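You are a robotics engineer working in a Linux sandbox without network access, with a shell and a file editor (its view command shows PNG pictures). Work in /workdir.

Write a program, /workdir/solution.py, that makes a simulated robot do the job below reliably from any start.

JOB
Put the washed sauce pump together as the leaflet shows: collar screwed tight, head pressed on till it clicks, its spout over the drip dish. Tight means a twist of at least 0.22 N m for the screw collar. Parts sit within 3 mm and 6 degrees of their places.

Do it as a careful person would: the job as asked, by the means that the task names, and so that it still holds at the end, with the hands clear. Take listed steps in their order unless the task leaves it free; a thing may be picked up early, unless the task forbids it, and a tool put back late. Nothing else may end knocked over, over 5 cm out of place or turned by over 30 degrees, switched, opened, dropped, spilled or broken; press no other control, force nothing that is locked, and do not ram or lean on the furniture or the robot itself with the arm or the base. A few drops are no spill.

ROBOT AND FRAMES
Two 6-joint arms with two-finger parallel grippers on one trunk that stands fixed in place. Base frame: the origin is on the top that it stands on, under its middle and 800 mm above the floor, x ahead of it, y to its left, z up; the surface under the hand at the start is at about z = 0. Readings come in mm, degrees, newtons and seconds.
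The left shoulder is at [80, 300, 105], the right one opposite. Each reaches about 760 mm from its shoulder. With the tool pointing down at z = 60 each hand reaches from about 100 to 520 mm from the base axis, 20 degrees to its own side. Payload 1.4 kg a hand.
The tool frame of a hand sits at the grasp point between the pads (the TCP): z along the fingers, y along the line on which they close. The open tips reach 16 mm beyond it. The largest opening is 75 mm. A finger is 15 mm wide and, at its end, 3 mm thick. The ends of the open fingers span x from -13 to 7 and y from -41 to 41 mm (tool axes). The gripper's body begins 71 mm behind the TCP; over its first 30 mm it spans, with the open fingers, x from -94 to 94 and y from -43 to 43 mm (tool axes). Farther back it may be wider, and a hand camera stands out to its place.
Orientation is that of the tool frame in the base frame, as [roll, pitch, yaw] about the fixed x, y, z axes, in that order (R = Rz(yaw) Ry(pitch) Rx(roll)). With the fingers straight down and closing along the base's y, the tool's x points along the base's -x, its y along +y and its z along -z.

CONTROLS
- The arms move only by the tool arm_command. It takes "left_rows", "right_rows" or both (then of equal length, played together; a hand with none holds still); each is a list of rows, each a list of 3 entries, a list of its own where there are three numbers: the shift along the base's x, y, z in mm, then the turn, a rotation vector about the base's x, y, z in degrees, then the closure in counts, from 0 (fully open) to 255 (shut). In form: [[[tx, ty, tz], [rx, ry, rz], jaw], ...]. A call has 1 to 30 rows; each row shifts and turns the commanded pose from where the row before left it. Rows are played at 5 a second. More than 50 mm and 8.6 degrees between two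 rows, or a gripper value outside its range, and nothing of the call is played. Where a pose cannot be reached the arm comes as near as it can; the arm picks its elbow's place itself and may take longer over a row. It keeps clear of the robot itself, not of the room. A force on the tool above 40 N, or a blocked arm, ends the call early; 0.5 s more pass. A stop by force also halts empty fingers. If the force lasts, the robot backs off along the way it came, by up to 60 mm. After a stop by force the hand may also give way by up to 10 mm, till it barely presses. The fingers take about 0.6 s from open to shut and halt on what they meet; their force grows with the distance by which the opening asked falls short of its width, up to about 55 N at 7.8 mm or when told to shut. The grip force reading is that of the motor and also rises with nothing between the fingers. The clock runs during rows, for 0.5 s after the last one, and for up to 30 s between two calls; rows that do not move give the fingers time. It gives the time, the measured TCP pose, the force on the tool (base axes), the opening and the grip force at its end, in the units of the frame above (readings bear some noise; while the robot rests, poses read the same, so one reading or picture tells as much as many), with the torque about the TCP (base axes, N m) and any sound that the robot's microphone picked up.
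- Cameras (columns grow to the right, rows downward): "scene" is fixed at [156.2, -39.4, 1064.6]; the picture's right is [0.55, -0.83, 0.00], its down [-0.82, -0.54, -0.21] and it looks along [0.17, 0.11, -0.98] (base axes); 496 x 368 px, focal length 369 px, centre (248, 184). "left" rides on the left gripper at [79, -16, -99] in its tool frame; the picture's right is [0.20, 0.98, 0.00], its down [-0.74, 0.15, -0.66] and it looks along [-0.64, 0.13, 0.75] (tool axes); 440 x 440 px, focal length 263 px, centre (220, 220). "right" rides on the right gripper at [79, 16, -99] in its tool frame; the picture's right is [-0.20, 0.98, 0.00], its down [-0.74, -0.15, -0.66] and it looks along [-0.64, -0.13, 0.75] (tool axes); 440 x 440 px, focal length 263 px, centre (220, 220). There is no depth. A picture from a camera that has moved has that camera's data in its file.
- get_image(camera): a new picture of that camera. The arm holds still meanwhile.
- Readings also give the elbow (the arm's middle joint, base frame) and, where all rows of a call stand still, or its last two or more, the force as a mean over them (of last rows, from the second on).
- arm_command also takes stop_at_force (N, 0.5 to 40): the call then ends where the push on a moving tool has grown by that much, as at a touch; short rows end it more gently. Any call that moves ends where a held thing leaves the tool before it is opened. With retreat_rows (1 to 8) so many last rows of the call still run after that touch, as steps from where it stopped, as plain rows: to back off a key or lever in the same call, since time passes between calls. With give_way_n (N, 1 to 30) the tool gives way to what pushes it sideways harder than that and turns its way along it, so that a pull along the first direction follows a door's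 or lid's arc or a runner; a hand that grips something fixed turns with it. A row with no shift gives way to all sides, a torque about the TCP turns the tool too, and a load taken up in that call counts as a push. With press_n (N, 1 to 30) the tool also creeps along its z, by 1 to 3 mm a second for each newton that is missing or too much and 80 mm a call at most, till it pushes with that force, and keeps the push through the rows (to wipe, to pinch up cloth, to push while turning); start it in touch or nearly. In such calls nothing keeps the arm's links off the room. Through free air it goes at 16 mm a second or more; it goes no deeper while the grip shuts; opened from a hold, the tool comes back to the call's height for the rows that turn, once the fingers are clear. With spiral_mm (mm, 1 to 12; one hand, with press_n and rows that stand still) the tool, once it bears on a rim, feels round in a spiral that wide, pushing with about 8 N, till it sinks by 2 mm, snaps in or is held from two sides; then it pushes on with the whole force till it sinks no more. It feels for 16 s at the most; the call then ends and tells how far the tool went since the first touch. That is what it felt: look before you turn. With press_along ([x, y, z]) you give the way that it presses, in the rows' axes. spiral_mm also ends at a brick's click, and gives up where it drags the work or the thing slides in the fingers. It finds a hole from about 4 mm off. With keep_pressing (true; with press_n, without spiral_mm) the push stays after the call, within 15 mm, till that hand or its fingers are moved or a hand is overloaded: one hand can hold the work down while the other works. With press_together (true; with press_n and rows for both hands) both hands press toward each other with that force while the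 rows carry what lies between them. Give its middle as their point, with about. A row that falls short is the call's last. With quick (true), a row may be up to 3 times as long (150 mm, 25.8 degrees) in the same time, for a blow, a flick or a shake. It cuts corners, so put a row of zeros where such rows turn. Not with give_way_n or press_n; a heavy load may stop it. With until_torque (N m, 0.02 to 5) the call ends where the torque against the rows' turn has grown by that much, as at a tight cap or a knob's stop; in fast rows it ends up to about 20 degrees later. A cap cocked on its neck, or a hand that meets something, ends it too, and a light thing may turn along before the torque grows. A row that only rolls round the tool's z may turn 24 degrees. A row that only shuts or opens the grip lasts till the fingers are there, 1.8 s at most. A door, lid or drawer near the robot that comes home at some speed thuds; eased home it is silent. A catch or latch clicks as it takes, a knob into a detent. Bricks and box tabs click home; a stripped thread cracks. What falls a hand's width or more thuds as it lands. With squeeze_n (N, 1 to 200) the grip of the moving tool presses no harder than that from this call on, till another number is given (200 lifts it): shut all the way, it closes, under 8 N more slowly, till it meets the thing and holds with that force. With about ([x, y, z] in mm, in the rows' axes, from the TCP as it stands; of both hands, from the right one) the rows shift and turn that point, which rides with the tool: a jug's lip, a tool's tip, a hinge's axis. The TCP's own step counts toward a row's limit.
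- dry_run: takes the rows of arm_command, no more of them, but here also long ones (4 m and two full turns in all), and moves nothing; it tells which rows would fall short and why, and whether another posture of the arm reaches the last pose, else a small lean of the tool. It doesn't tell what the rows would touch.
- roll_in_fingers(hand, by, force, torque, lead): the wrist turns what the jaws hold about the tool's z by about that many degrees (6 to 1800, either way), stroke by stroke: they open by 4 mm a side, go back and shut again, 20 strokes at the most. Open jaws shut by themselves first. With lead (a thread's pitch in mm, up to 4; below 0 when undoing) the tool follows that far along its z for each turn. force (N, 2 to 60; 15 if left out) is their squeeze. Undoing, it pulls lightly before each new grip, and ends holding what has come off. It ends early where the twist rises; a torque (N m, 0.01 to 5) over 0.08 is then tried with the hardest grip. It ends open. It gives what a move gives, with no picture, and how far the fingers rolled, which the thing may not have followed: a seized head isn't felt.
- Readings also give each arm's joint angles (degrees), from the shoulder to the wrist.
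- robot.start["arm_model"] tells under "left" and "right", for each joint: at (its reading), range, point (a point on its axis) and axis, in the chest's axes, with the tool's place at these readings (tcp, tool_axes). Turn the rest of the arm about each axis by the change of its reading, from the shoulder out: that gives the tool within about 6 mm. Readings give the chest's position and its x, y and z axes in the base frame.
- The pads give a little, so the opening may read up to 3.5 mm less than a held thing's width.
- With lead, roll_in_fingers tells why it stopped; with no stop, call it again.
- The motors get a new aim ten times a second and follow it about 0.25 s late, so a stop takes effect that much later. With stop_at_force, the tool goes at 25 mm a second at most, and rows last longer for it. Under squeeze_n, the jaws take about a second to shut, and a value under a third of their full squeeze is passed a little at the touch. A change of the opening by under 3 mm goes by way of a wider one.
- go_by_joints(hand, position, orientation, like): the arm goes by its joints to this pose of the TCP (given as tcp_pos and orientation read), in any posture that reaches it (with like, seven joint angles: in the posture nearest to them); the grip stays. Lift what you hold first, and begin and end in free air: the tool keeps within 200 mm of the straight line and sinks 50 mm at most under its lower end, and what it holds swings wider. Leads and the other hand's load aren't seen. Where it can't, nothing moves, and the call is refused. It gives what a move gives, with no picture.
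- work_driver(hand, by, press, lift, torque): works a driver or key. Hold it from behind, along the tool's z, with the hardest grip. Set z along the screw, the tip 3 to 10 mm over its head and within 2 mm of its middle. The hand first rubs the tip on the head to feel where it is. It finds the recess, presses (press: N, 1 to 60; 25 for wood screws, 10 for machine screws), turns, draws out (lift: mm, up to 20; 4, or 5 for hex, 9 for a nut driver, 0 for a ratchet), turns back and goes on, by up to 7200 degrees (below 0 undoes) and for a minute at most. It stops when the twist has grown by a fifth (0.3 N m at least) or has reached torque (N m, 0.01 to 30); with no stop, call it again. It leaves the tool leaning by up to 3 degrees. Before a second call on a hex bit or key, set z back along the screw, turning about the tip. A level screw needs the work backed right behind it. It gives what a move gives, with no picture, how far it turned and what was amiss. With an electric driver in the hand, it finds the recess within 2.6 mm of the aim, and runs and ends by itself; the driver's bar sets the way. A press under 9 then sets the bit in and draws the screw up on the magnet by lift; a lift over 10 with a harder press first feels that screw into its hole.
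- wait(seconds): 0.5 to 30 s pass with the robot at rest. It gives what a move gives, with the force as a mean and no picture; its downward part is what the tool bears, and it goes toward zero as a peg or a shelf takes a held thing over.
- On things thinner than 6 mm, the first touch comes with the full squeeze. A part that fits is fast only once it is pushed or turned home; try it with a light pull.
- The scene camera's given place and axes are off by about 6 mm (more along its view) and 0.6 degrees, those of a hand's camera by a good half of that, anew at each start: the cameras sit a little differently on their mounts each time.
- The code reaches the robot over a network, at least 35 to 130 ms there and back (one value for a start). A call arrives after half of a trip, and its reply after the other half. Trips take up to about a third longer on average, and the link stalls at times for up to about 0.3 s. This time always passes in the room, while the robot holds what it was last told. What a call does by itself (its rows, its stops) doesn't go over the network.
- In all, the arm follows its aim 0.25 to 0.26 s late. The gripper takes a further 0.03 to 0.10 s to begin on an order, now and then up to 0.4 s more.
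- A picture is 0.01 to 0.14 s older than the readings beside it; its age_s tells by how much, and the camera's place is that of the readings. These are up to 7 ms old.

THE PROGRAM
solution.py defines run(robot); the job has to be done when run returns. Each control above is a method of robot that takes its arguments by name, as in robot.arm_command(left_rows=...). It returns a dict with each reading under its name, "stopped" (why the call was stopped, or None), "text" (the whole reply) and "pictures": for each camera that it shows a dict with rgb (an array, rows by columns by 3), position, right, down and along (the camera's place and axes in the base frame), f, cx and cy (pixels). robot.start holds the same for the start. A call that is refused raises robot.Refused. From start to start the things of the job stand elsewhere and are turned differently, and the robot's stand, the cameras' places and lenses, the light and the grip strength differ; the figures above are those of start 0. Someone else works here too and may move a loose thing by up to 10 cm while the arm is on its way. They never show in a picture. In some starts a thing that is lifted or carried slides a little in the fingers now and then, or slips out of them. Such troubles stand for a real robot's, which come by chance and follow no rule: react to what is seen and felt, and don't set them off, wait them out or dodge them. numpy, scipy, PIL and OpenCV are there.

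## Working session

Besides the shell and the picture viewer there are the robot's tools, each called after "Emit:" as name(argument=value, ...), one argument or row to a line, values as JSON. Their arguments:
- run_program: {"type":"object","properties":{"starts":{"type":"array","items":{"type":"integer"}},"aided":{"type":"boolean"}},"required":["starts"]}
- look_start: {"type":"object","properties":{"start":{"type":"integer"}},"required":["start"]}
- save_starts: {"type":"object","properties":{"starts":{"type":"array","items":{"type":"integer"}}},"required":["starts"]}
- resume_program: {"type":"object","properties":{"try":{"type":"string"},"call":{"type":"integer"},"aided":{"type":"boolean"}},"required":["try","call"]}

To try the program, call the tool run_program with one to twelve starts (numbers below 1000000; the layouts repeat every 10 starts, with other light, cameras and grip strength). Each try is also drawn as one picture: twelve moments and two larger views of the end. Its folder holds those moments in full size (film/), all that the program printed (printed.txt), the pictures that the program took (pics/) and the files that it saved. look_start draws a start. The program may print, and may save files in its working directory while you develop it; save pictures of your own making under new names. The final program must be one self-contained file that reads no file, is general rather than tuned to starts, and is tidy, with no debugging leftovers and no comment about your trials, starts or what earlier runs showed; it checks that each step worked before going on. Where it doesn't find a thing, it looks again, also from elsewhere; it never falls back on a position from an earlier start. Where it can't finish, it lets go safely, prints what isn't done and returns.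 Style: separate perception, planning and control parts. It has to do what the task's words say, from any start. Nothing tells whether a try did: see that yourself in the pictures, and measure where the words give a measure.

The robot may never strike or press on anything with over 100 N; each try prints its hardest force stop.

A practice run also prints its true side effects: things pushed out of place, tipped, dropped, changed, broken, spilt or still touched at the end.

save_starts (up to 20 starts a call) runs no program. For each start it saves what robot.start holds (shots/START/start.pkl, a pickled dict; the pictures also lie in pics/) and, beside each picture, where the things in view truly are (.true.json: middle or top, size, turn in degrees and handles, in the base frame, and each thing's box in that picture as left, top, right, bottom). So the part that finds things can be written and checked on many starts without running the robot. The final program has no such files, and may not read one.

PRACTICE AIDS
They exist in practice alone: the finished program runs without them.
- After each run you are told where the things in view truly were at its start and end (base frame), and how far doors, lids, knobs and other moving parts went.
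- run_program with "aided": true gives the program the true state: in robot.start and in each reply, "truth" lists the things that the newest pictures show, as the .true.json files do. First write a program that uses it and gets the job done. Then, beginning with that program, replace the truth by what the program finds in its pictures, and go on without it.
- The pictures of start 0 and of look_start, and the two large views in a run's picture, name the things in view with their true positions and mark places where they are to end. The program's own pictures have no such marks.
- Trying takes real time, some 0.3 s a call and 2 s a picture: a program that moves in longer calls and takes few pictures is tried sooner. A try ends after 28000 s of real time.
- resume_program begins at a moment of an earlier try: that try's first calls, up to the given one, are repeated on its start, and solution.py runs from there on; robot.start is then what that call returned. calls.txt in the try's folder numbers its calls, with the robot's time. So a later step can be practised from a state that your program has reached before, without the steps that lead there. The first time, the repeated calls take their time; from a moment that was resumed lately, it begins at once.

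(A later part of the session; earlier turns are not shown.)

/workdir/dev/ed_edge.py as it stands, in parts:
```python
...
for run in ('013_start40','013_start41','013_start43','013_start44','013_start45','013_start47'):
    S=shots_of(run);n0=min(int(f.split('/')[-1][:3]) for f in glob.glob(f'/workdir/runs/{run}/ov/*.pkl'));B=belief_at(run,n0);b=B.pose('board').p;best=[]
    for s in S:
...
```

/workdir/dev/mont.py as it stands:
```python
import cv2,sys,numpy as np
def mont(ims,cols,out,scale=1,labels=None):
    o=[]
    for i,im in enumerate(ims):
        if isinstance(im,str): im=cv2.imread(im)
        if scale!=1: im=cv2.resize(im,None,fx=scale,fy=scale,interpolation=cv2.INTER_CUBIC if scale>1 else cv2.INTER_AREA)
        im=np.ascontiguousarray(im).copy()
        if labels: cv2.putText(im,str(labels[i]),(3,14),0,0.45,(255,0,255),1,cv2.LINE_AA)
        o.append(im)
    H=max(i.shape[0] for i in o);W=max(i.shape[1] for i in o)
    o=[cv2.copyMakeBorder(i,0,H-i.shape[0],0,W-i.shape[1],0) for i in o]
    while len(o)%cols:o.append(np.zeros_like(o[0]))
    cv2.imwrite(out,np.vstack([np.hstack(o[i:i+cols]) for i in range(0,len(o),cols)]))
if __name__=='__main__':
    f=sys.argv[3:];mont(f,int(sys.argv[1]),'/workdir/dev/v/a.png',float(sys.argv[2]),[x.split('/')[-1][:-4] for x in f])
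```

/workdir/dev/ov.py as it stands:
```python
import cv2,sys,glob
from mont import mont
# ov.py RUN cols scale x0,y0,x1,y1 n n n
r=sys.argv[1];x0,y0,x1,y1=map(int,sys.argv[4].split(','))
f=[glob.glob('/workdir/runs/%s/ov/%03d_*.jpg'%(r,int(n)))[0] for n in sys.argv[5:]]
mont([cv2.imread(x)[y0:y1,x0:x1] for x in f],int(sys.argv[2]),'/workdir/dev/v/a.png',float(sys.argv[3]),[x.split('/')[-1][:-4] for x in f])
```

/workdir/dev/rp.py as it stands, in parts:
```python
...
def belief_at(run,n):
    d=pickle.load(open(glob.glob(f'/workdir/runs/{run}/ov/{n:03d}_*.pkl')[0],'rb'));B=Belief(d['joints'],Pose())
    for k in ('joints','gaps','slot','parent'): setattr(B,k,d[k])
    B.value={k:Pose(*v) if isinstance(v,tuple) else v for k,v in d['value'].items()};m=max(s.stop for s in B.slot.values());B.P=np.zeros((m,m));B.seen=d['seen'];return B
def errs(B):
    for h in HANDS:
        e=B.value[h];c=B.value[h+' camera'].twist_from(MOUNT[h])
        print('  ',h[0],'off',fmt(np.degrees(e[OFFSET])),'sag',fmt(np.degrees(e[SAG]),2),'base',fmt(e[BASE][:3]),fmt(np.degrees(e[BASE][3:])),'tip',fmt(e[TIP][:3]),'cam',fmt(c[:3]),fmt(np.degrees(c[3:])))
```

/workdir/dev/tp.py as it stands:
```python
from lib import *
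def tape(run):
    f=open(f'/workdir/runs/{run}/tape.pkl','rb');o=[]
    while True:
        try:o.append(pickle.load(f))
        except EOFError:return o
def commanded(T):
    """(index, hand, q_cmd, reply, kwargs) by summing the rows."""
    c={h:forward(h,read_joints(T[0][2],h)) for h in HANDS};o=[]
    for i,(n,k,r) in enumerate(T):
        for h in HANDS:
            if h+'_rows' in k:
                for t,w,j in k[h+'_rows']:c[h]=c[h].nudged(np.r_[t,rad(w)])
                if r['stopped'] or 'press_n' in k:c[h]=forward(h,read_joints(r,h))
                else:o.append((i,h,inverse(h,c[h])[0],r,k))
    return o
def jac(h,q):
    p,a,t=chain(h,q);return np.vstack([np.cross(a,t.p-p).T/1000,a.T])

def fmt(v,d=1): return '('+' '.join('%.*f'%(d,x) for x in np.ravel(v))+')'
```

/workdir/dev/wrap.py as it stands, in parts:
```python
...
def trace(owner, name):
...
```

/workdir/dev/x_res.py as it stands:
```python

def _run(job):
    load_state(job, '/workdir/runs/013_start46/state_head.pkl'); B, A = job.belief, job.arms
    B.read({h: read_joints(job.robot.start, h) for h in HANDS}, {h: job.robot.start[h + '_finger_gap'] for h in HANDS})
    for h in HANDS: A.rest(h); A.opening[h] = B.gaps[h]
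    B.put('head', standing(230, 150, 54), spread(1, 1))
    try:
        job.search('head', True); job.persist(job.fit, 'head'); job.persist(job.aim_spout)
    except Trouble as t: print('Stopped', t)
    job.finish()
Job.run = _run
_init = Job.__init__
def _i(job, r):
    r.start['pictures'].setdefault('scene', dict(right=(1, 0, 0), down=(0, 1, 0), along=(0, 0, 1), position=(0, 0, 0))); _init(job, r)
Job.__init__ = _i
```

```bash
cd /workdir/dev; grep -v "^ *[0-9]* *[0-9]* *\. [lr] " ../runs/015_start46/trace.txt | cut -c1-190 | head -90
```

```text
  0  722 search head True
  0  722  tour . 150.00
 15  759  locate (293.0 87.9 47.5)(-0.0 -0.0)-90 head . True
 15  759  -> locate 1.11 (210.1 176.5 89.0)(-165.7 -39.8)-163  46.4s
 15  759    truth stand [251.0, -130.0, 98.0] -90.0 0 belief off (-0.3 -2.4 1.2) rel (251.1 -132.7 49.2)(-0.4 -0.5)-90
 15  759    truth lid [283.0, -130.0, 154.0] -91.0 0 belief off (-0.7 -1.5 0.5) rel (-0.7 32.0 90.6)(-0.1 0.1)180
 15  759    truth piston [284.0, -130.0, 181.0] 55.0 0 belief off (-1.4 -0.3 0.4) rel (0.1 0.1 59.9)(-0.6 0.4)-0
 15  759    truth dish [201.0, -131.0, 66.0] 91.0 0 belief off (-0.5 -2.3 -0.3) rel (1.1 -50.5 6.9)(0.1 -0.3)0
 15  759    truth collar [283.0, -130.0, 166.0] -114.0 0 belief off (-0.7 -1.7 1.6) rel (-0.3 -0.0 17.6)(0.6 -0.2)-100
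 15  759    truth head [218.0, 150.0, 66.0] -163.0 169 belief off (1.0 -2.4 1.1) rel (210.2 176.6 89.0)(-165.9 -38.8)-163
 15  759    truth board [292.0, 90.0, 66.0] -90.0 0 belief off (0.9 -2.1 -0.5) rel (292.9 87.9 47.5)(-0.0 -0.0)-90
 15  759 fit head
 15  759  plan_transfer head .
 15  759   plan_meeting head left m5.1 w10 b12 lean170
 15  759   -> plan_meeting [(395.1 129.1 215.2)(83.0 40.3)-155,right m10.0 w39 b4 lean-36] 0.9s
 15  759  -> plan_transfer [left m5.1 w10 b12 lean170,None] 1.3s
 15  759  take head left m5.1 w10 b12 lean170
 18  799   look l boar:0.98/121 head:0.84/124
 20  802   look l boar:0.99/72 head:0.79/121
 22  807  lift head 45.00
 23  810  -> lift None head 
 24  810  look l boar:0.99/95 stan:0.80/46 head:0.71/82 dish:0.61/89
 24  810  pass_over head
 24  810   plan_meeting head left m-inf w10 b12 lean170
 24  810   -> plan_meeting [(395.1 129.1 215.2)(83.0 40.3)-155,right m9.8 w39 b4 lean-36] 1.0s
 26  817   look l head:0.76/82 coll:0.81/16
 26  817   take head right m9.8 w39 b4 lean-36
 28  822    look r boar:0.99/77 head:0.56/66
 30  825    look r boar:1.00/39 head:0.65/62
 37  841   look r boar:0.98/49 head:0.70/102~(-1.5 0.5 0.7 0.9)
 37  841  -> pass_over None head 
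 37  841  insert head
 37  841   bring head stand (0.0 32.0 152.0)(0.0 0.0)0 13 0 1
 38  847   -> bring None head@(-0.8 0.7 31.7)(-0.7 0.2)0 
 38  847   post_observer head@(-0.8 0.7 31.7)(-0.7 0.2)0 13 0
 38  847    plan_view left head . . .
 39  850   -> post_observer [right,left] head@(-0.8 0.7 31.6)(-0.7 0.2)0 
 40  850   look r boar:0.80/87 lid:0.89/56 head:NO pist:0.91/35 coll:0.71/94
 40  850   UPSET head (-2.1 -0.7 2.3) (1.4 -1.2 0.8)
 41  850   look l lid:0.88/78 head:0.74/66~(2.7 1.0 -3.3 2.5) coll:0.91/95
 41  850   enter head@(-2.0 -1.1 31.7)(-0.4 0.0)0 13 0 [right,left]
 41  850    align head@(-2.0 -1.1 31.7)(-0.4 0.0)0 20.00 [right,left]
 43  854     look r boar:0.84/62 lid:0.80/60 head:0.55/103 coll:0.78/94
 44  854     UPSET head (1.4 -0.0 -0.3) (0.1 -0.3 -0.1)
 44  854     look l lid:0.87/79 head:0.88/59~(1.4 -0.1 -0.3 0.5) coll:0.91/95
 46  860    -> align None head@(-0.2 -0.0 20.0)(0.1 0.0)0 
 46  860    sink head@(-0.2 -0.0 20.0)(0.1 0.0)0 5 9
 49  866    -> sink False head@(-1.8 2.1 11.3)(2.0 1.2)-0 
 51  868    look r boar:0.87/61 lid:0.95/56 head:0.58/103 pist:0.86/35 coll:0.78/94
 52  868    look l lid:0.90/79 head:0.88/59 coll:0.89/95
 52  868    align head@(0.4 -0.1 20.9)(0.1 -0.4)0 20.00 [right,left]
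 54  872     look r boar:0.78/63 lid:0.93/56 head:0.58/102 pist:0.86/35 coll:0.80/94
 55  872     look l lid:0.90/79 head:0.83/59 coll:0.89/95
 57  878    -> align None head@(-0.8 -0.5 20.2)(0.1 -0.0)0 
 57  878    sink head@(-0.8 -0.5 20.2)(0.1 -0.0)0 5 9
 59  882    -> sink True head@(-0.7 -0.1 8.4)(0.6 0.7)-0 
 59  882   -> enter None head@(-0.7 -0.1 8.4)(0.6 0.7)-0 
 59  882   press_head head@(-0.7 -0.1 8.4)(0.6 0.7)-0 [right,left]
 60  885    bear (0.02 -0.03 -5.00) => (0.90 0.70 -4.10) (-0.05 0.07 0.04)
 61  887    bear (0.03 -0.06 -10.00) => (-0.20 0.20 -8.80) (-0.05 0.05 -0.01)
 62  890    bear (0.04 -0.09 -14.00) => (0.30 0.20 -12.20) (-0.01 0.10 0.00)
 64  893    look r boar:NO lid:0.91/68 head:0.59/102 coll:0.69/94
 65  893    look l lid:0.91/79 head:0.88/58 pist:NO coll:0.81/95
 65  893   -> press_head None head@(-0.1 -1.6 0.9)(-1.0 -0.3)-0 
 65  893   release head@(-0.1 -1.6 0.9)(-1.0 -0.3)-0
 67  899   -> release None head 
 68  899   look r boar:0.66/85 lid:0.89/62 head:0.66/111~(-0.1 0.1 -0.8 1.2) coll:0.79/95
 69  899   look l lid:0.90/79 head:0.61/113 pist:NO coll:0.84/94
 69  899  -> insert None head 
 69  899   truth stand [251.0, -130.0, 98.0] -90.0 0 belief off (0.0 -3.0 1.0) rel (251.2 -133.4 49.0)(-0.4 -0.2)-91
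 69  899   truth lid [283.0, -130.0, 154.0] -91.0 0 belief off (-0.2 -2.6 0.3) rel (-0.6 32.0 90.6)(-0.1 0.1)180
 69  899   truth piston [283.0, -130.0, 180.0] 56.0 0 belief off (0.6 -2.2 1.0) rel (0.7 0.5 59.7)(0.7 0.6)0
 69  899   truth dish [201.0, -131.0, 66.0] 91.0 0 belief off (-0.4 -2.5 -0.2) rel (1.1 -50.4 6.9)(0.2 -0.3)0
 69  899   truth collar [283.0, -130.0, 166.0] -114.0 0 belief off (-0.2 -2.5 0.8) rel (0.1 0.1 17.0)(0.8 -0.1)-99
 69  899   truth head [250.0, -129.0, 219.0] -92.0 3 belief off (-1.1 -1.9 -0.4) rel (-0.5 31.4 152.5)(-1.1 0.1)-1
 69  899   truth board [292.0, 90.0, 66.0] -90.0 0 belief off (0.9 -2.1 -0.5) rel (292.9 87.9 47.5)(-0.0 -0.0)-90
 69  899 aim_spout
 69  899 finish
 71  907   truth stand [251.0, -130.0, 98.0] -90.0 0 belief off (0.0 -3.0 1.0) rel (251.2 -133.4 49.0)(-0.4 -0.2)-91
 71  907   truth lid [283.0, -130.0, 154.0] -91.0 0 belief off (-0.2 -2.6 0.3) rel (-0.6 32.0 90.6)(-0.1 0.1)180
 71  907   truth piston [283.0, -130.0, 180.0] 56.0 0 belief off (0.6 -2.2 1.0) rel (0.7 0.5 59.7)(0.7 0.6)0
 71  907   truth dish [201.0, -131.0, 66.0] 91.0 0 belief off (-0.4 -2.5 -0.2) rel (1.1 -50.4 6.9)(0.2 -0.3)0
 71  907   truth collar [283.0, -130.0, 166.0] -114.0 0 belief off (-0.2 -2.5 0.8) rel (0.1 0.1 17.0)(0.8 -0.1)-99
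 71  907   truth head [250.0, -129.0, 219.0] -92.0 3 belief off (-1.1 -1.9 -0.4) rel (-0.5 31.4 152.5)(-1.1 0.1)-1
 71  907   truth board [292.0, 90.0, 66.0] -90.0 0 belief off (0.9 -2.1 -0.5) rel (292.9 87.9 47.5)(-0.0 -0.0)-90
 71  907 END cpu 54.704781096 MB 241
```

View /workdir/runs/015_start46/film.png

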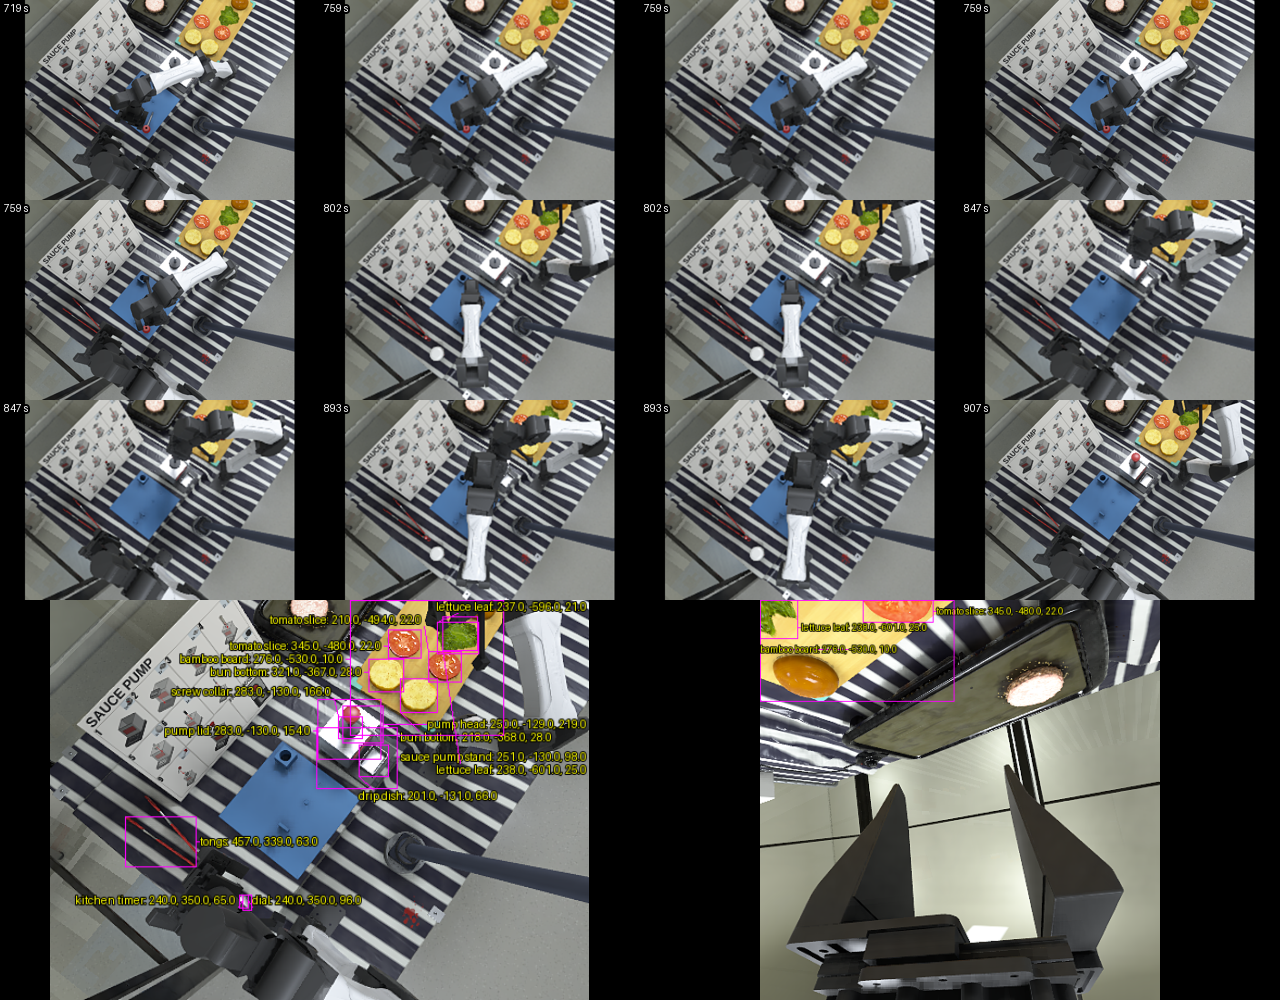

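```bash
cd /workdir/dev; grep -h "snap" ../runs/015_start46/trace.txt | cut -c1-170; for r in ../runs/013_start4* ../runs/012_start3*; do echo $(basename $r) $(grep "truth head" $r/trace.txt | tail -1 | cut -c20-60) "|" $(grep "truth lid" $r/trace.txt | tail -1 | cut -c20-58) "|" $(grep "truth collar" $r/trace.txt | tail -1 | cut -c24-60); done; cat sm.py | head -40
```

```text
 62  890    . r 10 at (275.7 -137.6 228.5) lag (35.4 27.8 40.9) (9.6 -12.4 -0.3) F (-0.3 -0.2 12.2) T (0.06 -0.16 0.00) gap 37.6 57.6   snap
013_start40 ad [370.0, 205.0, 80.0] 0.0 1 belief off | d [509.0, 227.0, 68.0] 60.0 5 belief of | [283.0, 19.0, 63.0] 178.0 12 belief
013_start41 ad [233.0, -117.0, 216.0] 22.0 1 belief o | d [221.0, -82.0, 153.0] 23.0 2 belief o | [221.0, -83.0, 165.0] 61.0 2 belief
013_start42 ad [339.0, -131.0, 219.0] -128.0 6 belief | d [365.0, -147.0, 153.0] -129.0 3 belie | [365.0, -148.0, 165.0] 135.0 3 belie
013_start43 ad [354.0, -121.0, 218.0] -25.0 2 belief | d [368.0, -90.0, 154.0] 155.0 0 belief | [368.0, -90.0, 166.0] 22.0 0 belief
013_start44 ad [317.0, -106.0, 217.0] 173.0 1 belief | d [312.0, -139.0, 153.0] 173.0 2 belief | [312.0, -139.0, 166.0] 98.0 2 belief
013_start45 ad [322.0, -213.0, 217.0] -28.0 2 belief | d [338.0, -181.0, 153.0] 151.0 1 belief | [338.0, -181.0, 165.0] 170.0 1 belie
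013_start46 ad [218.0, 150.0, 66.0] -163.0 169 belief | d [283.0, -130.0, 154.0] -91.0 0 belief | [283.0, -130.0, 166.0] -114.0 0 beli
013_start47 ad [337.0, -173.0, 218.0] -141.0 3 belief | d [359.0, -196.0, 153.0] -142.0 2 belie | [358.0, -196.0, 165.0] 103.0 2 belie
013_start48 ad [253.0, -137.0, 218.0] -90.0 1 belief | d [287.0, -137.0, 154.0] 92.0 0 belief | [287.0, -137.0, 166.0] -45.0 0 belie
013_start49 ad [229.0, -123.0, 218.0] -96.0 2 belief | d [263.0, -125.0, 154.0] -95.0 0 belief | [263.0, -125.0, 166.0] -74.0 0 belie
012_start30 ad [310.0, -142.0, 217.0] -104.0 3 belief | d [343.0, -147.0, 152.0] -103.0 2 belie | [343.0, -148.0, 165.0] -177.0 2 beli
012_start31 ad [235.0, -119.0, 213.0] 24.0 7 belief o | d [221.0, -83.0, 153.0] 22.0 2 belief o | [221.0, -83.0, 165.0] 82.0 2 belief
012_start32 ad [337.0, -133.0, 219.0] -127.0 5 belief | d [365.0, -148.0, 153.0] -129.0 3 belie | [365.0, -148.0, 165.0] 133.0 3 belie
012_start34 ad [312.0, 297.0, 62.0] -78.0 4 belief of | d [311.0, -138.0, 153.0] 173.0 2 belief | [308.0, 50.0, 64.0] 124.0 0 belief o
012_start35 ad [325.0, -223.0, 213.0] -26.0 7 belief | d [339.0, -187.0, 153.0] 152.0 3 belief | [340.0, -188.0, 166.0] -108.0 3 beli
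012_start36 ad [251.0, -129.0, 219.0] -91.0 3 belief | d [284.0, -130.0, 154.0] -90.0 0 belief | [284.0, -130.0, 166.0] -164.0 0 beli
012_start38 ad [254.0, -137.0, 219.0] -89.0 3 belief | d [287.0, -136.0, 154.0] 91.0 0 belief | [287.0, -136.0, 166.0] -41.0 0 belie
012_start39 ad [230.0, -122.0, 218.0] -96.0 1 belief | d [263.0, -125.0, 154.0] -95.0 0 belief | [263.0, -125.0, 166.0] -41.0 0 belie
"""One line per run: per part the time, extra attempts and troubles."""
import sys,re
for run in sys.argv[1:]:
    o=[];last=None
    for l in open(f'/workdir/runs/{run}/trace.txt'):
        w=l.split()
        if len(w)<3 or not w[0].isdigit(): o.append('CRASH '+l.strip()[:60]);continue
        t=' '.join(w[2:]);x=None
        if re.match('fit |screw_collar|aim_spout',t): x='|'+(w[3][:4] if w[2]=='fit' else w[2][:5])+'@'+w[0]
        elif t.startswith('-> plan_transfer'): x=w[4][1].upper()+w[5][1:].split('.')[0]+re.search(r'lean(-?\d+)',t).group(1)+('' if 'None' in t else 'S')
        elif t.startswith('-> sink False'): x='sinkF'+re.search(r'@\((.*?)\)',t).group(1).split()[2]
        elif t.startswith('-> circle'): x='circ'+w[4][0]
        elif t.startswith('-> tighten'): x='tig'+w[4][0]
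        elif t.startswith('!!'): x='['+' '.join(w[3:9])[:38]+']'
        elif t.startswith('search') or t.startswith('inspect'): x=w[2]
        elif t.startswith('END'): x='END %ss %sMB'%(w[1],w[-1])
        elif w[2]=='.':
            F=[abs(float(v)) for v in re.search(r'F \((.*?)\)',t).group(1).split()]
            if max(F)>9 and 'head' not in o[-1]+''.join(o[-6:]): x='F%d@%s'%(max(F),w[0])
            if 'thud' in t or 'crack' in t: x='thud@'+w[0]
        if x and x!=last: o.append(x)
        last=x or last
    print(run[4:],' '.join(o))
```

```bash
cd /workdir/dev; for r in ../runs/013_start4[1-57-9] ../runs/012_start3[125689]; do echo $(basename $r | cut -c1-3,10-) $(grep "truth head" $r/trace.txt | tail -1 | sed 's/.*\] //; s/belief off.*rel//') "| stand" $(grep "truth stand" $r/trace.txt | tail -1 | sed 's/.*\] //; s/belief off.*rel ([^)]*)//') "| pist" $(grep "truth piston" $r/trace.txt | tail -1 | sed 's/.*\] //; s/belief.*//') "| pre" $(grep " press_head head" $r/trace.txt | tail -1 | sed 's/.*@//; s/\[.*//') post $(grep "> press_head" $r/trace.txt | tail -1 | sed 's/.*@//'); done
```

```text
01341 22.0 1 (0.6 28.6 151.9)(-1.7 -1.4)-2 | stand 24.0 2 (2.2 0.4)25 | pist -51.0 2 | pre (0.6 1.6 7.9)(0.6 -1.4)0 post (0.8 0.5 -0.2)(0.4 0.2)1
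01342 -128.0 6 (-0.7 33.9 153.6)(-0.1 -0.4)-0 | stand -128.0 3 (3.8 -0.4)-128 | pist -15.0 3 | pre (-1.2 0.5 8.9)(0.5 1.1)0 post (0.1 -0.4 0.5)(0.0 -0.3)-0
01343 -25.0 2 (-0.7 30.7 152.6)(0.0 0.7)0 | stand -25.0 0 (0.2 0.1)-26 | pist -121.0 0 | pre (1.0 0.5 8.1)(0.6 -0.3)-0 post (-1.2 -0.1 -0.3)(-0.3 0.8)0
01344 173.0 1 (-0.8 33.1 153.2)(0.8 0.1)0 | stand 174.0 2 (0.9 1.2)174 | pist 96.0 1 | pre (0.3 0.5 8.2)(0.4 0.4)-0 post (-0.4 -1.0 0.0)(-0.1 -0.1)1
01345 -28.0 2 (0.4 33.1 152.7)(0.9 1.2)1 | stand -28.0 1 (1.0 -0.5)-29 | pist 63.0 1 | pre (1.1 0.6 8.6)(0.4 -0.3)-0 post (-1.7 0.9 0.1)(-0.3 1.2)0
01347 -141.0 3 (0.3 34.5 152.9)(0.4 0.6)0 | stand -142.0 2 (1.6 -1.0)-141 | pist -52.0 2 | pre (-1.7 0.4 8.9)(0.3 0.8)-0 post (-0.9 1.8 0.2)(0.3 -0.2)-0
01348 -90.0 1 (-2.1 34.5 151.8)(0.5 1.0)0 | stand -88.0 0 (-0.1 -0.2)-87 | pist 38.0 0 | pre (-2.0 2.3 8.9)(0.9 0.5)-0 post (0.2 -0.1 0.1)(-1.3 -0.3)-0
01349 -96.0 2 (1.2 31.3 152.4)(-0.2 0.8)-1 | stand -94.0 0 (-0.1 -0.4)-95 | pist 125.0 0 | pre (-1.5 1.2 8.4)(1.5 1.0)-0 post (1.1 0.2 0.4)(0.5 -0.4)0
01231 24.0 7 (-0.1 32.4 152.7)(6.0 -2.6)0 | stand 23.0 2 (3.0 0.8)24 | pist -33.0 5 | pre (1.1 0.3 9.0)(0.4 -0.9)-0 post (-0.3 -0.1 0.7)(6.1 -2.9)0
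01232 -127.0 5 (1.6 34.4 153.4)(0.7 0.5)-0 | stand -128.0 3 (2.8 -0.3)-129 | pist -11.0 3 | pre (0.7 2.3 8.3)(0.7 0.7)0 post (-0.3 2.2 0.7)(0.2 -0.1)-1
01235 -26.0 7 (1.8 29.0 153.1)(4.1 2.8)-2 | stand -27.0 3 (2.1 0.3)-29 | pist 65.0 5 | pre (0.3 2.3 8.4)(1.2 -1.1)0 post (1.2 1.7 0.6)(2.7 1.6)1
01236 -91.0 3 (-1.5 32.2 152.5)(-1.6 0.7)-1 | stand -90.0 0 (-0.1 0.1)-90 | pist 131.0 0 | pre (-1.1 1.4 8.7)(0.6 0.8)0 post (-0.9 -1.7 0.7)(-1.1 0.0)-0
01238 -89.0 3 (1.2 30.6 153.0)(-7.9 -0.3)-0 | stand -88.0 0 (-0.5 -0.1)-86 | pist 27.0 0 | pre (-1.6 1.3 8.8)(1.0 0.6)-0 post (0.2 -3.2 1.7)(-8.2 -1.3)-1
01239 -96.0 1 (0.2 34.2 152.4)(0.4 -0.1)-0 | stand -94.0 0 (-0.4 0.1)-95 | pist 160.0 0 | pre (-2.7 3.2 8.1)(0.8 0.8)0 post (-0.9 -1.3 0.1)(-2.8 -2.1)2
```

```bash
cd /workdir/dev; python3 sm.py 013_start41 013_start44 013_start48; cat t.sh
```

```text
start41 |dish@41 R4-43S R9-24 |lid@86 L14-30 [Stopped stopped in row 9 (left] search |lid@114 L14-30 |barr@140 R14-36 |ball@168 R13-24 |spri@191 L15-30 |pist@216 R15-30 [Lost the piston is not where] inspect |pist@256 |coll@256 L14-30 |screw@283 tigT |head@365 R11-50 sinkF11.4 |aim_s@405 END 885s 308MB
start44 |dish@40 L13-24 [Lost the dish is not where] search |dish@61 L12-30 |lid@88 L14-36 |barr@115 R14-43 |ball@142 L10-36 [Lost the ball is not where] search |ball@161 R9-43 [Lost the ball is not where] search |ball@181 L12-17S R12-24 |spri@223 R15-30 |pist@249 L14-43 |coll@279 R14-30 |screw@306 tigT |head@378 L13-50 sinkF11.4 |aim_s@419 END 906s 283MB
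start48 |dish@41 L10-24 [NoWay the right camera has no] |lid@67 L14-30 sinkF4.9 R14-30 |barr@127 R14-36 |ball@154 L12-36 thud@179 |spri@180 R12-50 |pist@204 R15-30 |coll@233 R12-36 F10@243 sinkF39.1 |screw@272 tigT |head@345 R15-36 sinkF11.6 sinkF14.3 circF |aim_s@402 R14-43 END 865s 292MB
# t.sh RUN_START from to [width]
awk -v a=$2 -v b=$3 '$1>=a && $1<=b' /workdir/runs/$1/trace.txt | grep -v "truth\|-> release\|plan_view\|-> bring\|-> post_\| post_obs" | sed 's/^ *\([0-9]*\) *[0-9]* */\1 /; s/ T ([^)]*)//' | cut -c1-${4:-150}
```

```bash
cd /workdir/dev; sh t.sh 013_start44 142 186 140 | grep -v " \. [lr] .* gap 7[45]"; echo; sh t.sh 013_start48 76 102 150
```

```text
142 look l stan:0.93/72 lid:0.75/134 barr:0.96/67
142 -> insert None barrel 
142 fit ball
142 plan_transfer ball .
142 -> plan_transfer [left m10.6 w14 b12 lean-36,None] 0.4s
142 take ball left m10.6 w14 b12 lean-36
143 . r 13 at (243.8 -399.0 283.0) lag (0.5 -0.6 -0.4) (0.1 -0.1 0.2) F (0.1 0.3 0.1) gap 59.9 0.1   
144 . l 27 at (356.3 178.0 117.5) lag (1.3 -1.0 1.4) (-0.0 -0.2 0.1) F (0.4 -0.9 0.1) gap 36.0 0.0   
145 look l boar:0.87/55 head:0.56/99 spri:0.74/81
145 shows ball False
145 !! Lost the ball is not where it was
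145 !! Lost the ball is not where it was
145 recover .
146 . l 6 at (355.0 177.9 116.7) lag (0.6 -0.5 1.1) (0.1 0.0 0.1) F (0.5 -1.1 0.5) gap 59.9 0.0   
147 . l 14 at (345.3 160.3 145.3) lag (0.3 0.2 0.1) (0.4 0.2 0.2) F (-0.3 1.4 0.1) gap 59.9 0.1   
147 search ball
147 tour . 150.00
161 locate (378.5 146.1 48.2)(-0.0 0.2)-92 ball .
161 -> locate [0.84,(374.7 213.3 54.3)(0.0 0.0)0] 0.8s
161 fit ball
161 plan_transfer ball .
161 -> plan_transfer [right m9.9 w14 b12 lean-43,None] 0.3s
161 take ball right m9.9 w14 b12 lean-43
163 . r 30 at (360.9 169.4 114.6) lag (1.6 -1.8 3.6) (0.4 -0.4 -0.2) F (-0.4 -0.9 -0.6) gap 35.6 0.0   
164 look r boar:0.89/56 head:NO spri:0.81/144
164 shows ball False
164 !! Lost the ball is not where it was
164 !! Lost the ball is not where it was
164 recover .
165 . r 6 at (361.4 169.1 113.7) lag (0.8 -1.4 1.9) (0.2 -0.1 0.1) F (-1.3 -2.1 -1.2) gap 59.7 0.0   
166 . r 14 at (352.3 146.4 137.2) lag (-0.6 -0.3 -1.8) (-0.2 0.2 0.1) F (-0.9 -0.9 -1.1) gap 59.7 0.2   
166 search ball
166 tour . 150.00
167 . r 28 at (245.3 -398.4 286.1) lag (2.2 0.2 2.8) (-0.1 -0.4 0.2) F (1.1 0.0 0.6) gap 59.7 0.0   
181 locate (378.5 146.1 48.2)(-0.0 0.1)-92 ball .
181 -> locate [0.83,(374.8 213.3 54.1)(0.0 -0.0)-0] 0.8s
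181 fit ball
181 plan_transfer ball .
181 -> plan_transfer [left m12.3 w14 b12 lean-17,(403.6 46.1 54.0)(0.0 0.0)110] 3.8s
181 take ball left m12.3 w14 b12 lean-17
182 . l 12 at (377.4 230.6 127.0) lag (-0.6 -0.7 1.5) (0.3 -0.0 -0.1) F (-1.4 0.1 -0.1) gap 36.2 0.1   
183 look l boar:0.85/125 head:NO pist:0.66/74 spri:0.92/25 ball:NO
183 shows ball True
184 . l 14 at (375.7 221.2 94.1) lag (-0.6 -0.8 0.2) (-0.0 0.3 0.1) F (-0.2 1.3 -0.7) gap 36.2 0.2   
185 UPSET ball (-0.9 -2.3 0.0) (-0.0 -0.0 0.0)
185 look l boar:0.74/99 head:NO pist:0.67/60 spri:NO ball:0.74/23~(-0.4 -1.2 -0.0 0.0)
186 . l 10 at (375.2 214.7 73.7) lag (0.6 0.5 1.0) (-0.1 -0.3 0.1) F (0.2 0.2 0.9) gap 36.2 0.0   

76 look l lid:0.87/151 head:NO
76 insert lid
76 bring lid stand (0.0 32.0 90.0)(0.0 0.0)0 10 0 2
77 . l 21 at (300.1 -119.7 190.8) lag (0.1 3.9 -10.1) (1.7 1.2 0.5) F (-0.8 1.3 -4.3) gap 38.1 50.5   
78 . r 21 at (173.6 -161.4 250.7) lag (2.2 -0.2 0.6) (-0.3 -0.2 0.2) F (0.7 -0.8 -0.1) gap 75.1 0.0   
79 look l stan:0.74/105 lid:0.90/154 barr:0.84/55 dish:0.97/86~(-0.0 0.9 -0.6 0.4)
80 look r boar:0.62/73 stan:NO lid:NO head:NO
80 enter lid@(-5.3 0.5 19.9)(-1.0 1.8)1 10 0 [left,right]
80 align lid@(-5.3 0.5 19.9)(-1.0 1.8)1 17.00 [left,right]
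81 . l 12 at (300.2 -122.4 177.5) lag (-0.1 1.0 -10.9) (1.6 0.7 -0.0) F (-2.4 4.6 -5.5) gap 38.1 50.3   
82 UPSET lid (0.9 0.3 -0.5) (-0.1 2.6 1.1)
82 look l stan:0.79/91 lid:0.92/151~(0.9 0.3 -0.5 2.8) barr:0.74/42 dish:0.96/99
83 UPSET lid (-3.0 -0.1 3.4) (0.3 0.2 0.2)
83 UPSET stand (-0.6 -4.8 -0.5) (-0.0 -0.1 -1.4)
83 look r boar:0.57/82 stan:0.71/185~(-0.5 -4.7 -0.6 1.4) lid:0.80/115~(-3.3 -0.1 3.1 0.7) head:NO
84 . l 11 at (296.2 -120.6 188.9) lag (-2.0 3.5 0.2) (0.8 0.6 0.0) F (-0.5 0.9 -2.7) gap 38.1 50.1   
85 . l 11 at (298.2 -121.2 188.1) lag (-0.1 2.7 -0.7) (0.5 0.2 0.1) F (-0.3 1.9 -4.1) gap 38.1 50.3   
86 . l 11 at (298.1 -122.7 184.9) lag (-0.4 1.1 -3.8) (0.3 0.4 -0.1) F (-0.8 1.9 -3.5) gap 38.1 50.1   
87 . l 11 at (297.7 -123.7 187.4) lag (-0.7 0.1 -1.3) (0.3 0.2 0.2) F (-0.2 0.1 -3.3) gap 38.1 50.7   
87 -> align None lid@(-0.3 -0.8 15.7)(-0.2 0.3)0 
87 sink lid@(-0.3 -0.8 15.7)(-0.2 0.3)0 2 6
88 . l 11 at (298.2 -125.1 178.7) lag (-0.1 -1.1 5.0) (-0.9 -0.1 -0.2) F (-1.0 2.3 -2.7) gap 38.0 50.0   
89 . l 6 at (298.2 -125.0 178.1) lag (-0.3 -2.2 6.3) (-1.5 -0.1 -0.4) F (0.0 0.0 -1.0) gap 38.0 49.8   
90 . l 6 at (299.6 -123.7 176.6) lag (0.9 -2.0 6.5) (-1.4 -0.5 -0.2) F (1.6 -2.4 0.8) gap 37.6 49.6   
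90 -> sink True lid@(0.7 1.4 5.2)(0.5 -1.4)-0 
90 -> enter None lid@(0.7 1.4 5.2)(0.5 -1.4)-0 
90 sink lid@(0.7 1.4 5.2)(0.5 -1.4)-0 -5 2.50 3
91 . l 7 at (299.1 -124.4 176.5) lag (0.8 -0.5 9.8) (-1.7 -0.6 -0.1) F (1.1 -1.6 1.7) gap 37.6 49.3   
92 . l 7 at (298.3 -125.2 175.9) lag (0.6 -1.7 12.5) (-1.9 -0.6 -0.0) F (-3.9 7.3 -3.0) gap 37.6 49.1   
93 . l 7 at (298.7 -124.6 176.0) lag (0.9 -2.3 15.8) (-2.5 -0.8 0.3) F (1.0 -1.4 3.3) gap 37.6 49.0   
93 -> sink False lid@(2.1 0.7 4.9)(0.7 -2.5)0 
94 UPSET lid (2.5 -0.1 -2.3) (0.8 -1.8 1.0)
94 UPSET stand (0.3 5.1 -0.1) (0.0 0.0 1.3)
94 look l stan:0.67/86~(0.2 4.9 -0.2 1.4) lid:0.93/153~(2.6 -0.1 -2.5 2.3) dish:0.94/70
95 look r boar:0.69/64 stan:0.74/156~(-0.1 -4.4 -0.2 0.7) lid:0.60/104 head:NO
95 release lid@(4.8 -1.0 6.2)(0.9 -4.1)-3
96 . l 6 at (298.1 -128.3 176.7) lag (0.9 -2.2 16.0) (-2.5 -0.7 0.3) F (-0.1 0.4 -0.5) gap 61.7 0.2   
97 . l 15 at (295.1 -112.6 219.2) lag (1.7 -5.2 14.4) (-2.5 -1.2 -0.2) F (0.7 -0.9 0.3) gap 61.7 0.1   
98 look l stan:0.70/57~(2.1 2.0 -0.7 0.3) lid:0.97/194 barr:0.88/49 dish:1.00/21
99 look r boar:NO stan:0.65/157 lid:0.59/175 head:NO barr:NO
99 -> insert None lid 
99 plan_transfer lid .
99 -> plan_transfer [right m14.4 w39 b10 lean-30,None] 0.3s
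99 take lid right m14.4 w39 b10 lean-30
100 . l 20 at (274.9 311.5 385.2) lag (1.2 0.2 -2.2) (0.0 -0.3 -0.3) F (0.3 -0.1 0.3) gap 61.7 0.1   
101 . r 10 at (274.1 -158.0 223.1) lag (-4.9 -1.4 0.0) (-0.4 1.0 -0.8) F (-0.4 0.5 -0.4) gap 60.9 0.1   
102 look r boar:NO stan:0.60/194 lid:0.60/195 head:NO barr:0.61/38 dish:NO pist:NO spri:NO ball:NO
```

```bash
cd /workdir/dev; python3 ov.py 013_start48 3 0.55 0,0,880,880 79 80 83 94 95 99; cp v/a.png v/b.png; python3 ov.py 013_start44 3 0.55 0,0,880,880 145 164 183
```

```text
(no output)
```

View /workdir/dev/v/b.png

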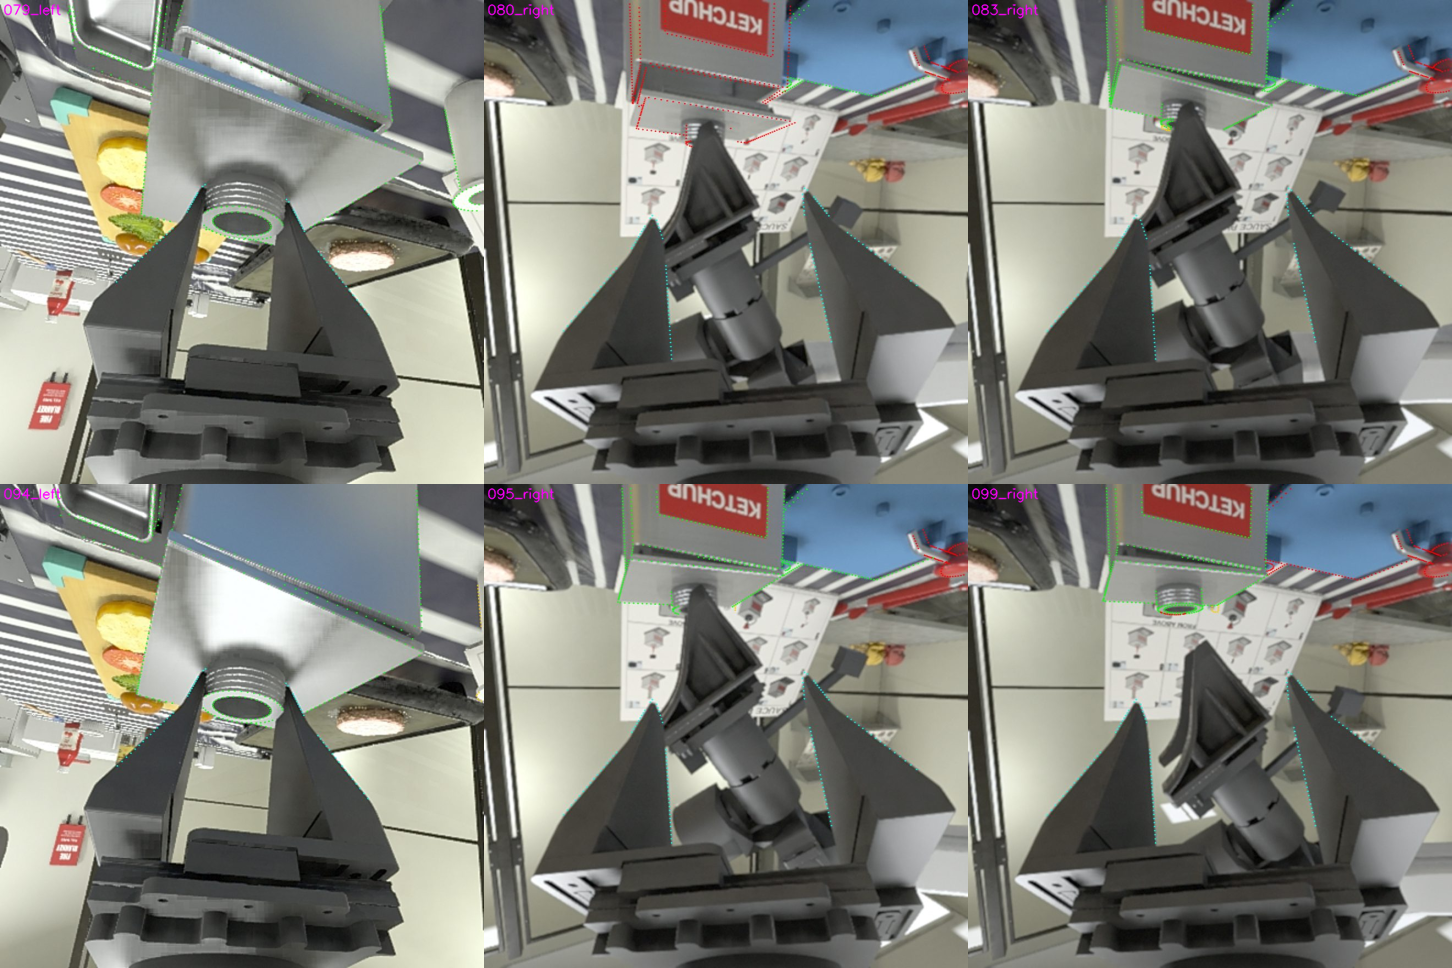

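View /workdir/dev/v/a.png

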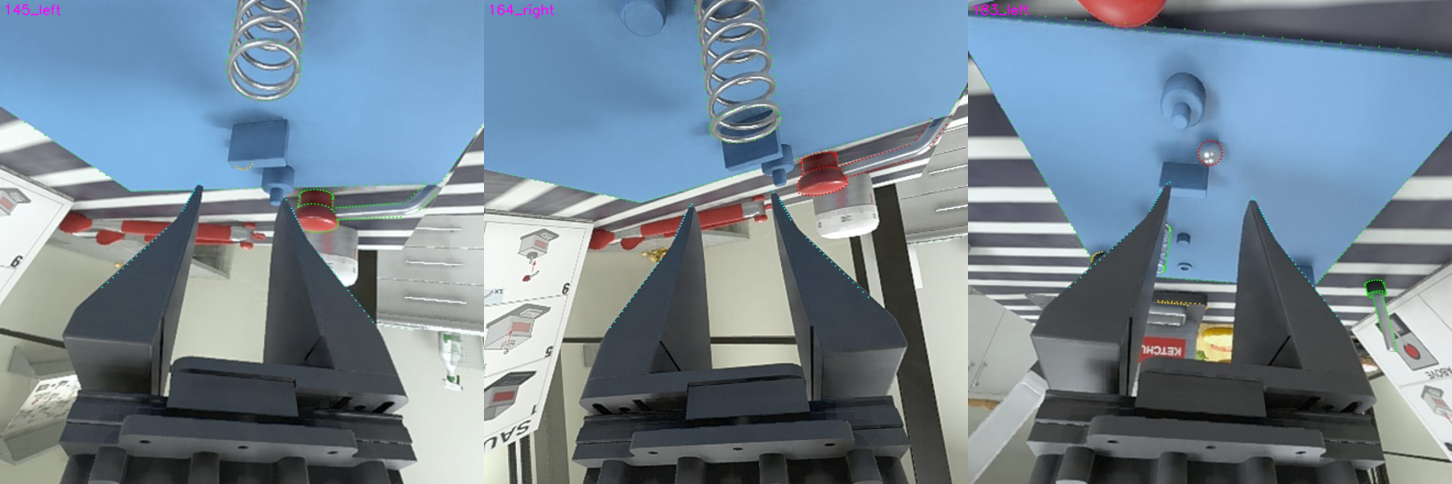

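```bash
cd /workdir/dev; for r in ../runs/013_start4[1-9]; do echo $(basename $r | cut -c10-) $(grep "UPSET stand" $r/trace.txt | awk '{gsub(/[()]/,""); s=sqrt($5*$5+$6*$6+$7*$7); if (s>1.5) printf "%s:%.1f ", $1, s}') "| NO:" $(grep "look .* stan:NO" $r/trace.txt | awk '{printf "%s ", $1}') "| true" $(grep "truth stand" $r/trace.txt | awk '{print $5 $6 $8}' | uniq | tr -d '[' | tr '\n' ' '); done; grep -h "truth board" ../runs/013_start48/trace.txt | cut -c1-130 | uniq -f2
```

```text
41 | NO: 129 206 380 400 | true 233.0,-108.0,24.0
42 106:1.7 134:3.0 | NO: | true 340.0,-124.0,-128.0 340.0,-121.0,-128.0 340.0,-124.0,-128.0 340.0,-125.0,-128.0
43 101:2.3 | NO: 103 403 464 467 523 526 537 | true 355.0,-119.0,-25.0
44 302:1.7 418:1.9 | NO: 137 240 266 292 395 403 406 415 | true 313.0,-106.0,174.0
45 329:3.4 | NO: 157 187 | true 325.0,-211.0,-27.0 324.0,-208.0,-28.0
46 72:1.5 | NO: 44 64 206 234 237 | true 252.0,-130.0,-90.0 251.0,-130.0,-90.0
47 87:1.6 102:4.7 104:3.8 264:1.5 356:3.2 | NO: 86 142 268 | true 340.0,-168.0,-142.0 340.0,-166.0,-142.0 340.0,-168.0,-142.0
48 83:4.9 94:5.1 110:1.8 | NO: 80 170 | true 255.0,-137.0,-88.0
49 | NO: 332 335 343 346 356 360 | true 232.0,-123.0,-94.0
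 41   82    truth board [292.0, 90.0, 66.0] -90.0 0 belief off (9.0 6.1 0.1) rel (301.0 96.1 48.1)(0.0 0.0)-88
 67  160   truth board [292.0, 90.0, 66.0] -90.0 0 belief off (9.0 6.1 0.2) rel (301.0 96.1 48.2)(0.0 0.0)-88
127  275   truth board [292.0, 90.0, 66.0] -90.0 0 belief off (9.0 6.1 0.2) rel (301.0 96.1 48.2)(-0.0 0.0)-88
```

```bash
cd /workdir/dev; cat > tc.py <<'EOF'
import sys,re
from rp import *
for run in sys.argv[1:]:
    L=[l for l in open(f'/workdir/runs/{run}/trace.txt') if 'truth board' in l or 'truth stand' in l]
    print(run,*[re.sub(r'.*truth (\w+) .*\] (\S+) .*belief off (\(.*?\)) rel .*\)(\S+)$',r'\1 \2 \3 \4',l.strip()) for l in L[-2:]])
    n=int(sorted(glob.glob(f'/workdir/runs/{run}/ov/*.pkl'))[-1].split('/')[-1][:3]);errs(belief_at(run,n))
EOF
python3 tc.py 013_start4{1,2,3,4,5,7,8,9}
```

```text
013_start41 stand 24.0 (-5.1 0.2 2.3) 25 board -90.0 (-11.5 3.9 0.6) -88
   l off (0.9 0.5 -0.5 4.3 0.7 -6.6) sag (0.00 0.03 0.04 0.19 0.79 -0.00) base (-0.2 2.5 -4.7) (0.0 -1.1 0.0) tip (-0.0 -0.5 -1.3) cam (-1.9 1.9 0.8) (0.0 -0.0 0.1)
   r off (1.0 0.2 -0.2 0.0 1.5 -4.6) sag (0.00 0.05 0.11 0.17 0.72 0.00) base (-0.7 -2.0 0.5) (0.1 -0.9 0.0) tip (-0.0 -0.0 -1.1) cam (6.2 -0.1 -0.1) (0.1 -0.4 -0.1)
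013_start42 stand -128.0 (-6.6 0.7 1.1) -128 board -90.0 (-6.8 0.7 0.6) -90
   l off (-0.5 0.5 0.6 1.2 2.0 -3.1) sag (0.00 0.02 0.02 0.33 0.42 0.00) base (0.3 0.6 -0.1) (0.2 -1.2 -0.0) tip (-0.3 -0.2 -1.3) cam (-5.0 1.9 2.1) (0.6 0.1 -0.1)
   r off (-0.1 0.4 0.3 1.3 0.6 0.8) sag (0.00 0.03 -0.02 0.51 0.68 0.00) base (-0.8 -1.8 0.6) (-0.1 -0.7 -0.0) tip (0.1 0.1 -0.6) cam (-0.4 -0.5 8.0) (0.0 -0.1 -0.0)
013_start43 stand -25.0 (-1.2 -1.9 1.0) -26 board -96.0 (0.8 -1.0 0.3) -96
   l off (-0.5 0.3 0.4 -1.3 0.2 0.3) sag (0.00 0.04 0.06 0.25 0.78 0.00) base (-0.8 0.2 2.1) (0.2 -1.0 -0.0) tip (0.1 -0.0 -1.6) cam (-1.8 -0.5 0.7) (-0.2 0.1 -0.0)
   r off (-0.3 0.5 -0.5 1.1 -0.6 -0.1) sag (0.00 0.03 0.04 0.32 0.93 -0.00) base (0.3 0.6 -1.7) (-0.0 -0.8 -0.0) tip (-0.1 0.2 -1.2) cam (-0.1 -2.1 5.5) (0.1 -0.1 0.0)
013_start44 stand 174.0 (-7.5 -1.9 1.0) 174 board -92.0 (-5.3 -2.9 0.2) -92
   l off (-1.4 0.2 0.3 -0.2 2.1 0.1) sag (0.00 0.06 0.04 0.41 0.88 -0.00) base (-1.5 -1.7 3.1) (-0.1 -0.8 -0.0) tip (-0.6 -0.2 -1.4) cam (-6.1 1.2 1.9) (-0.0 0.2 -0.1)
   r off (-1.0 0.4 0.2 2.6 0.6 -2.5) sag (0.00 0.05 0.02 0.41 0.85 0.00) base (1.0 1.0 -0.5) (0.3 -0.7 -0.0) tip (-0.2 0.2 -1.3) cam (-0.4 -2.7 1.0) (0.4 -0.0 0.0)
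013_start45 stand -28.0 (0.2 -1.9 1.5) -29 board -90.0 (2.0 -1.2 0.5) -90
   l off (-0.3 -0.2 0.2 -1.2 0.5 -1.4) sag (0.00 0.05 0.05 0.26 0.65 0.00) base (-1.7 0.2 1.1) (0.0 -0.5 -0.0) tip (-0.6 -0.1 -1.5) cam (-3.6 -1.2 1.3) (-0.1 0.1 -0.1)
   r off (-0.6 0.3 -0.2 -0.4 1.6 -0.4) sag (0.00 0.05 0.08 0.25 1.23 0.00) base (-0.2 -2.2 0.6) (-0.1 -1.1 -0.0) tip (-0.1 0.2 -0.9) cam (-3.8 1.8 -0.8) (0.0 0.1 0.2)
013_start47 stand -142.0 (1.1 3.0 0.6) -141 board -90.0 (-0.9 3.0 0.0) -89
   l off (0.3 0.3 0.1 1.0 1.2 1.8) sag (0.00 0.04 0.08 0.32 1.05 -0.00) base (2.0 -2.2 -1.5) (0.1 -1.3 0.0) tip (-0.3 -0.0 -1.3) cam (-0.7 1.3 0.7) (-0.1 0.0 -0.1)
   r off (0.5 0.6 -0.9 -0.8 -0.1 0.4) sag (0.00 0.03 0.12 0.04 0.82 -0.00) base (-2.4 -0.8 0.4) (-0.2 -0.9 0.0) tip (0.1 0.2 -1.3) cam (-2.4 -2.0 -2.6) (-0.1 -0.3 -0.0)
013_start48 stand -88.0 (14.9 4.2 1.9) -87 board -90.0 (9.0 6.1 0.2) -88
   l off (1.5 0.1 0.5 -0.7 0.3 0.2) sag (0.00 0.05 0.01 0.44 0.70 -0.00) base (2.1 -0.8 0.6) (-0.1 -0.7 0.0) tip (-0.2 -0.1 -1.8) cam (-1.2 -1.0 -4.1) (-0.0 0.1 0.0)
   r off (1.3 0.3 -0.9 -5.4 0.7 -1.5) sag (0.00 0.07 0.19 0.01 1.14 -0.00) base (-2.9 0.5 2.5) (0.1 -1.1 0.0) tip (-0.0 0.3 -1.3) cam (5.8 -0.0 -5.1) (-0.2 0.0 0.1)
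013_start49 stand -94.0 (-8.5 -1.1 0.6) -95 board -90.0 (-8.3 -1.1 -0.6) -90
   l off (0.3 0.0 -0.4 2.5 0.4 -2.4) sag (0.00 0.03 0.08 0.46 0.68 0.00) base (0.6 -1.7 -3.1) (0.1 -0.6 0.0) tip (-0.5 -0.2 -1.3) cam (-1.9 2.2 -0.8) (0.1 0.0 -0.2)
   r off (-0.2 -0.1 -0.5 1.9 1.0 -4.4) sag (0.00 0.06 0.09 0.30 0.87 0.00) base (-0.2 0.8 -3.0) (-0.2 -0.6 -0.0) tip (0.2 -0.1 -1.1) cam (2.3 0.9 1.0) (0.2 -0.2 0.0)
```

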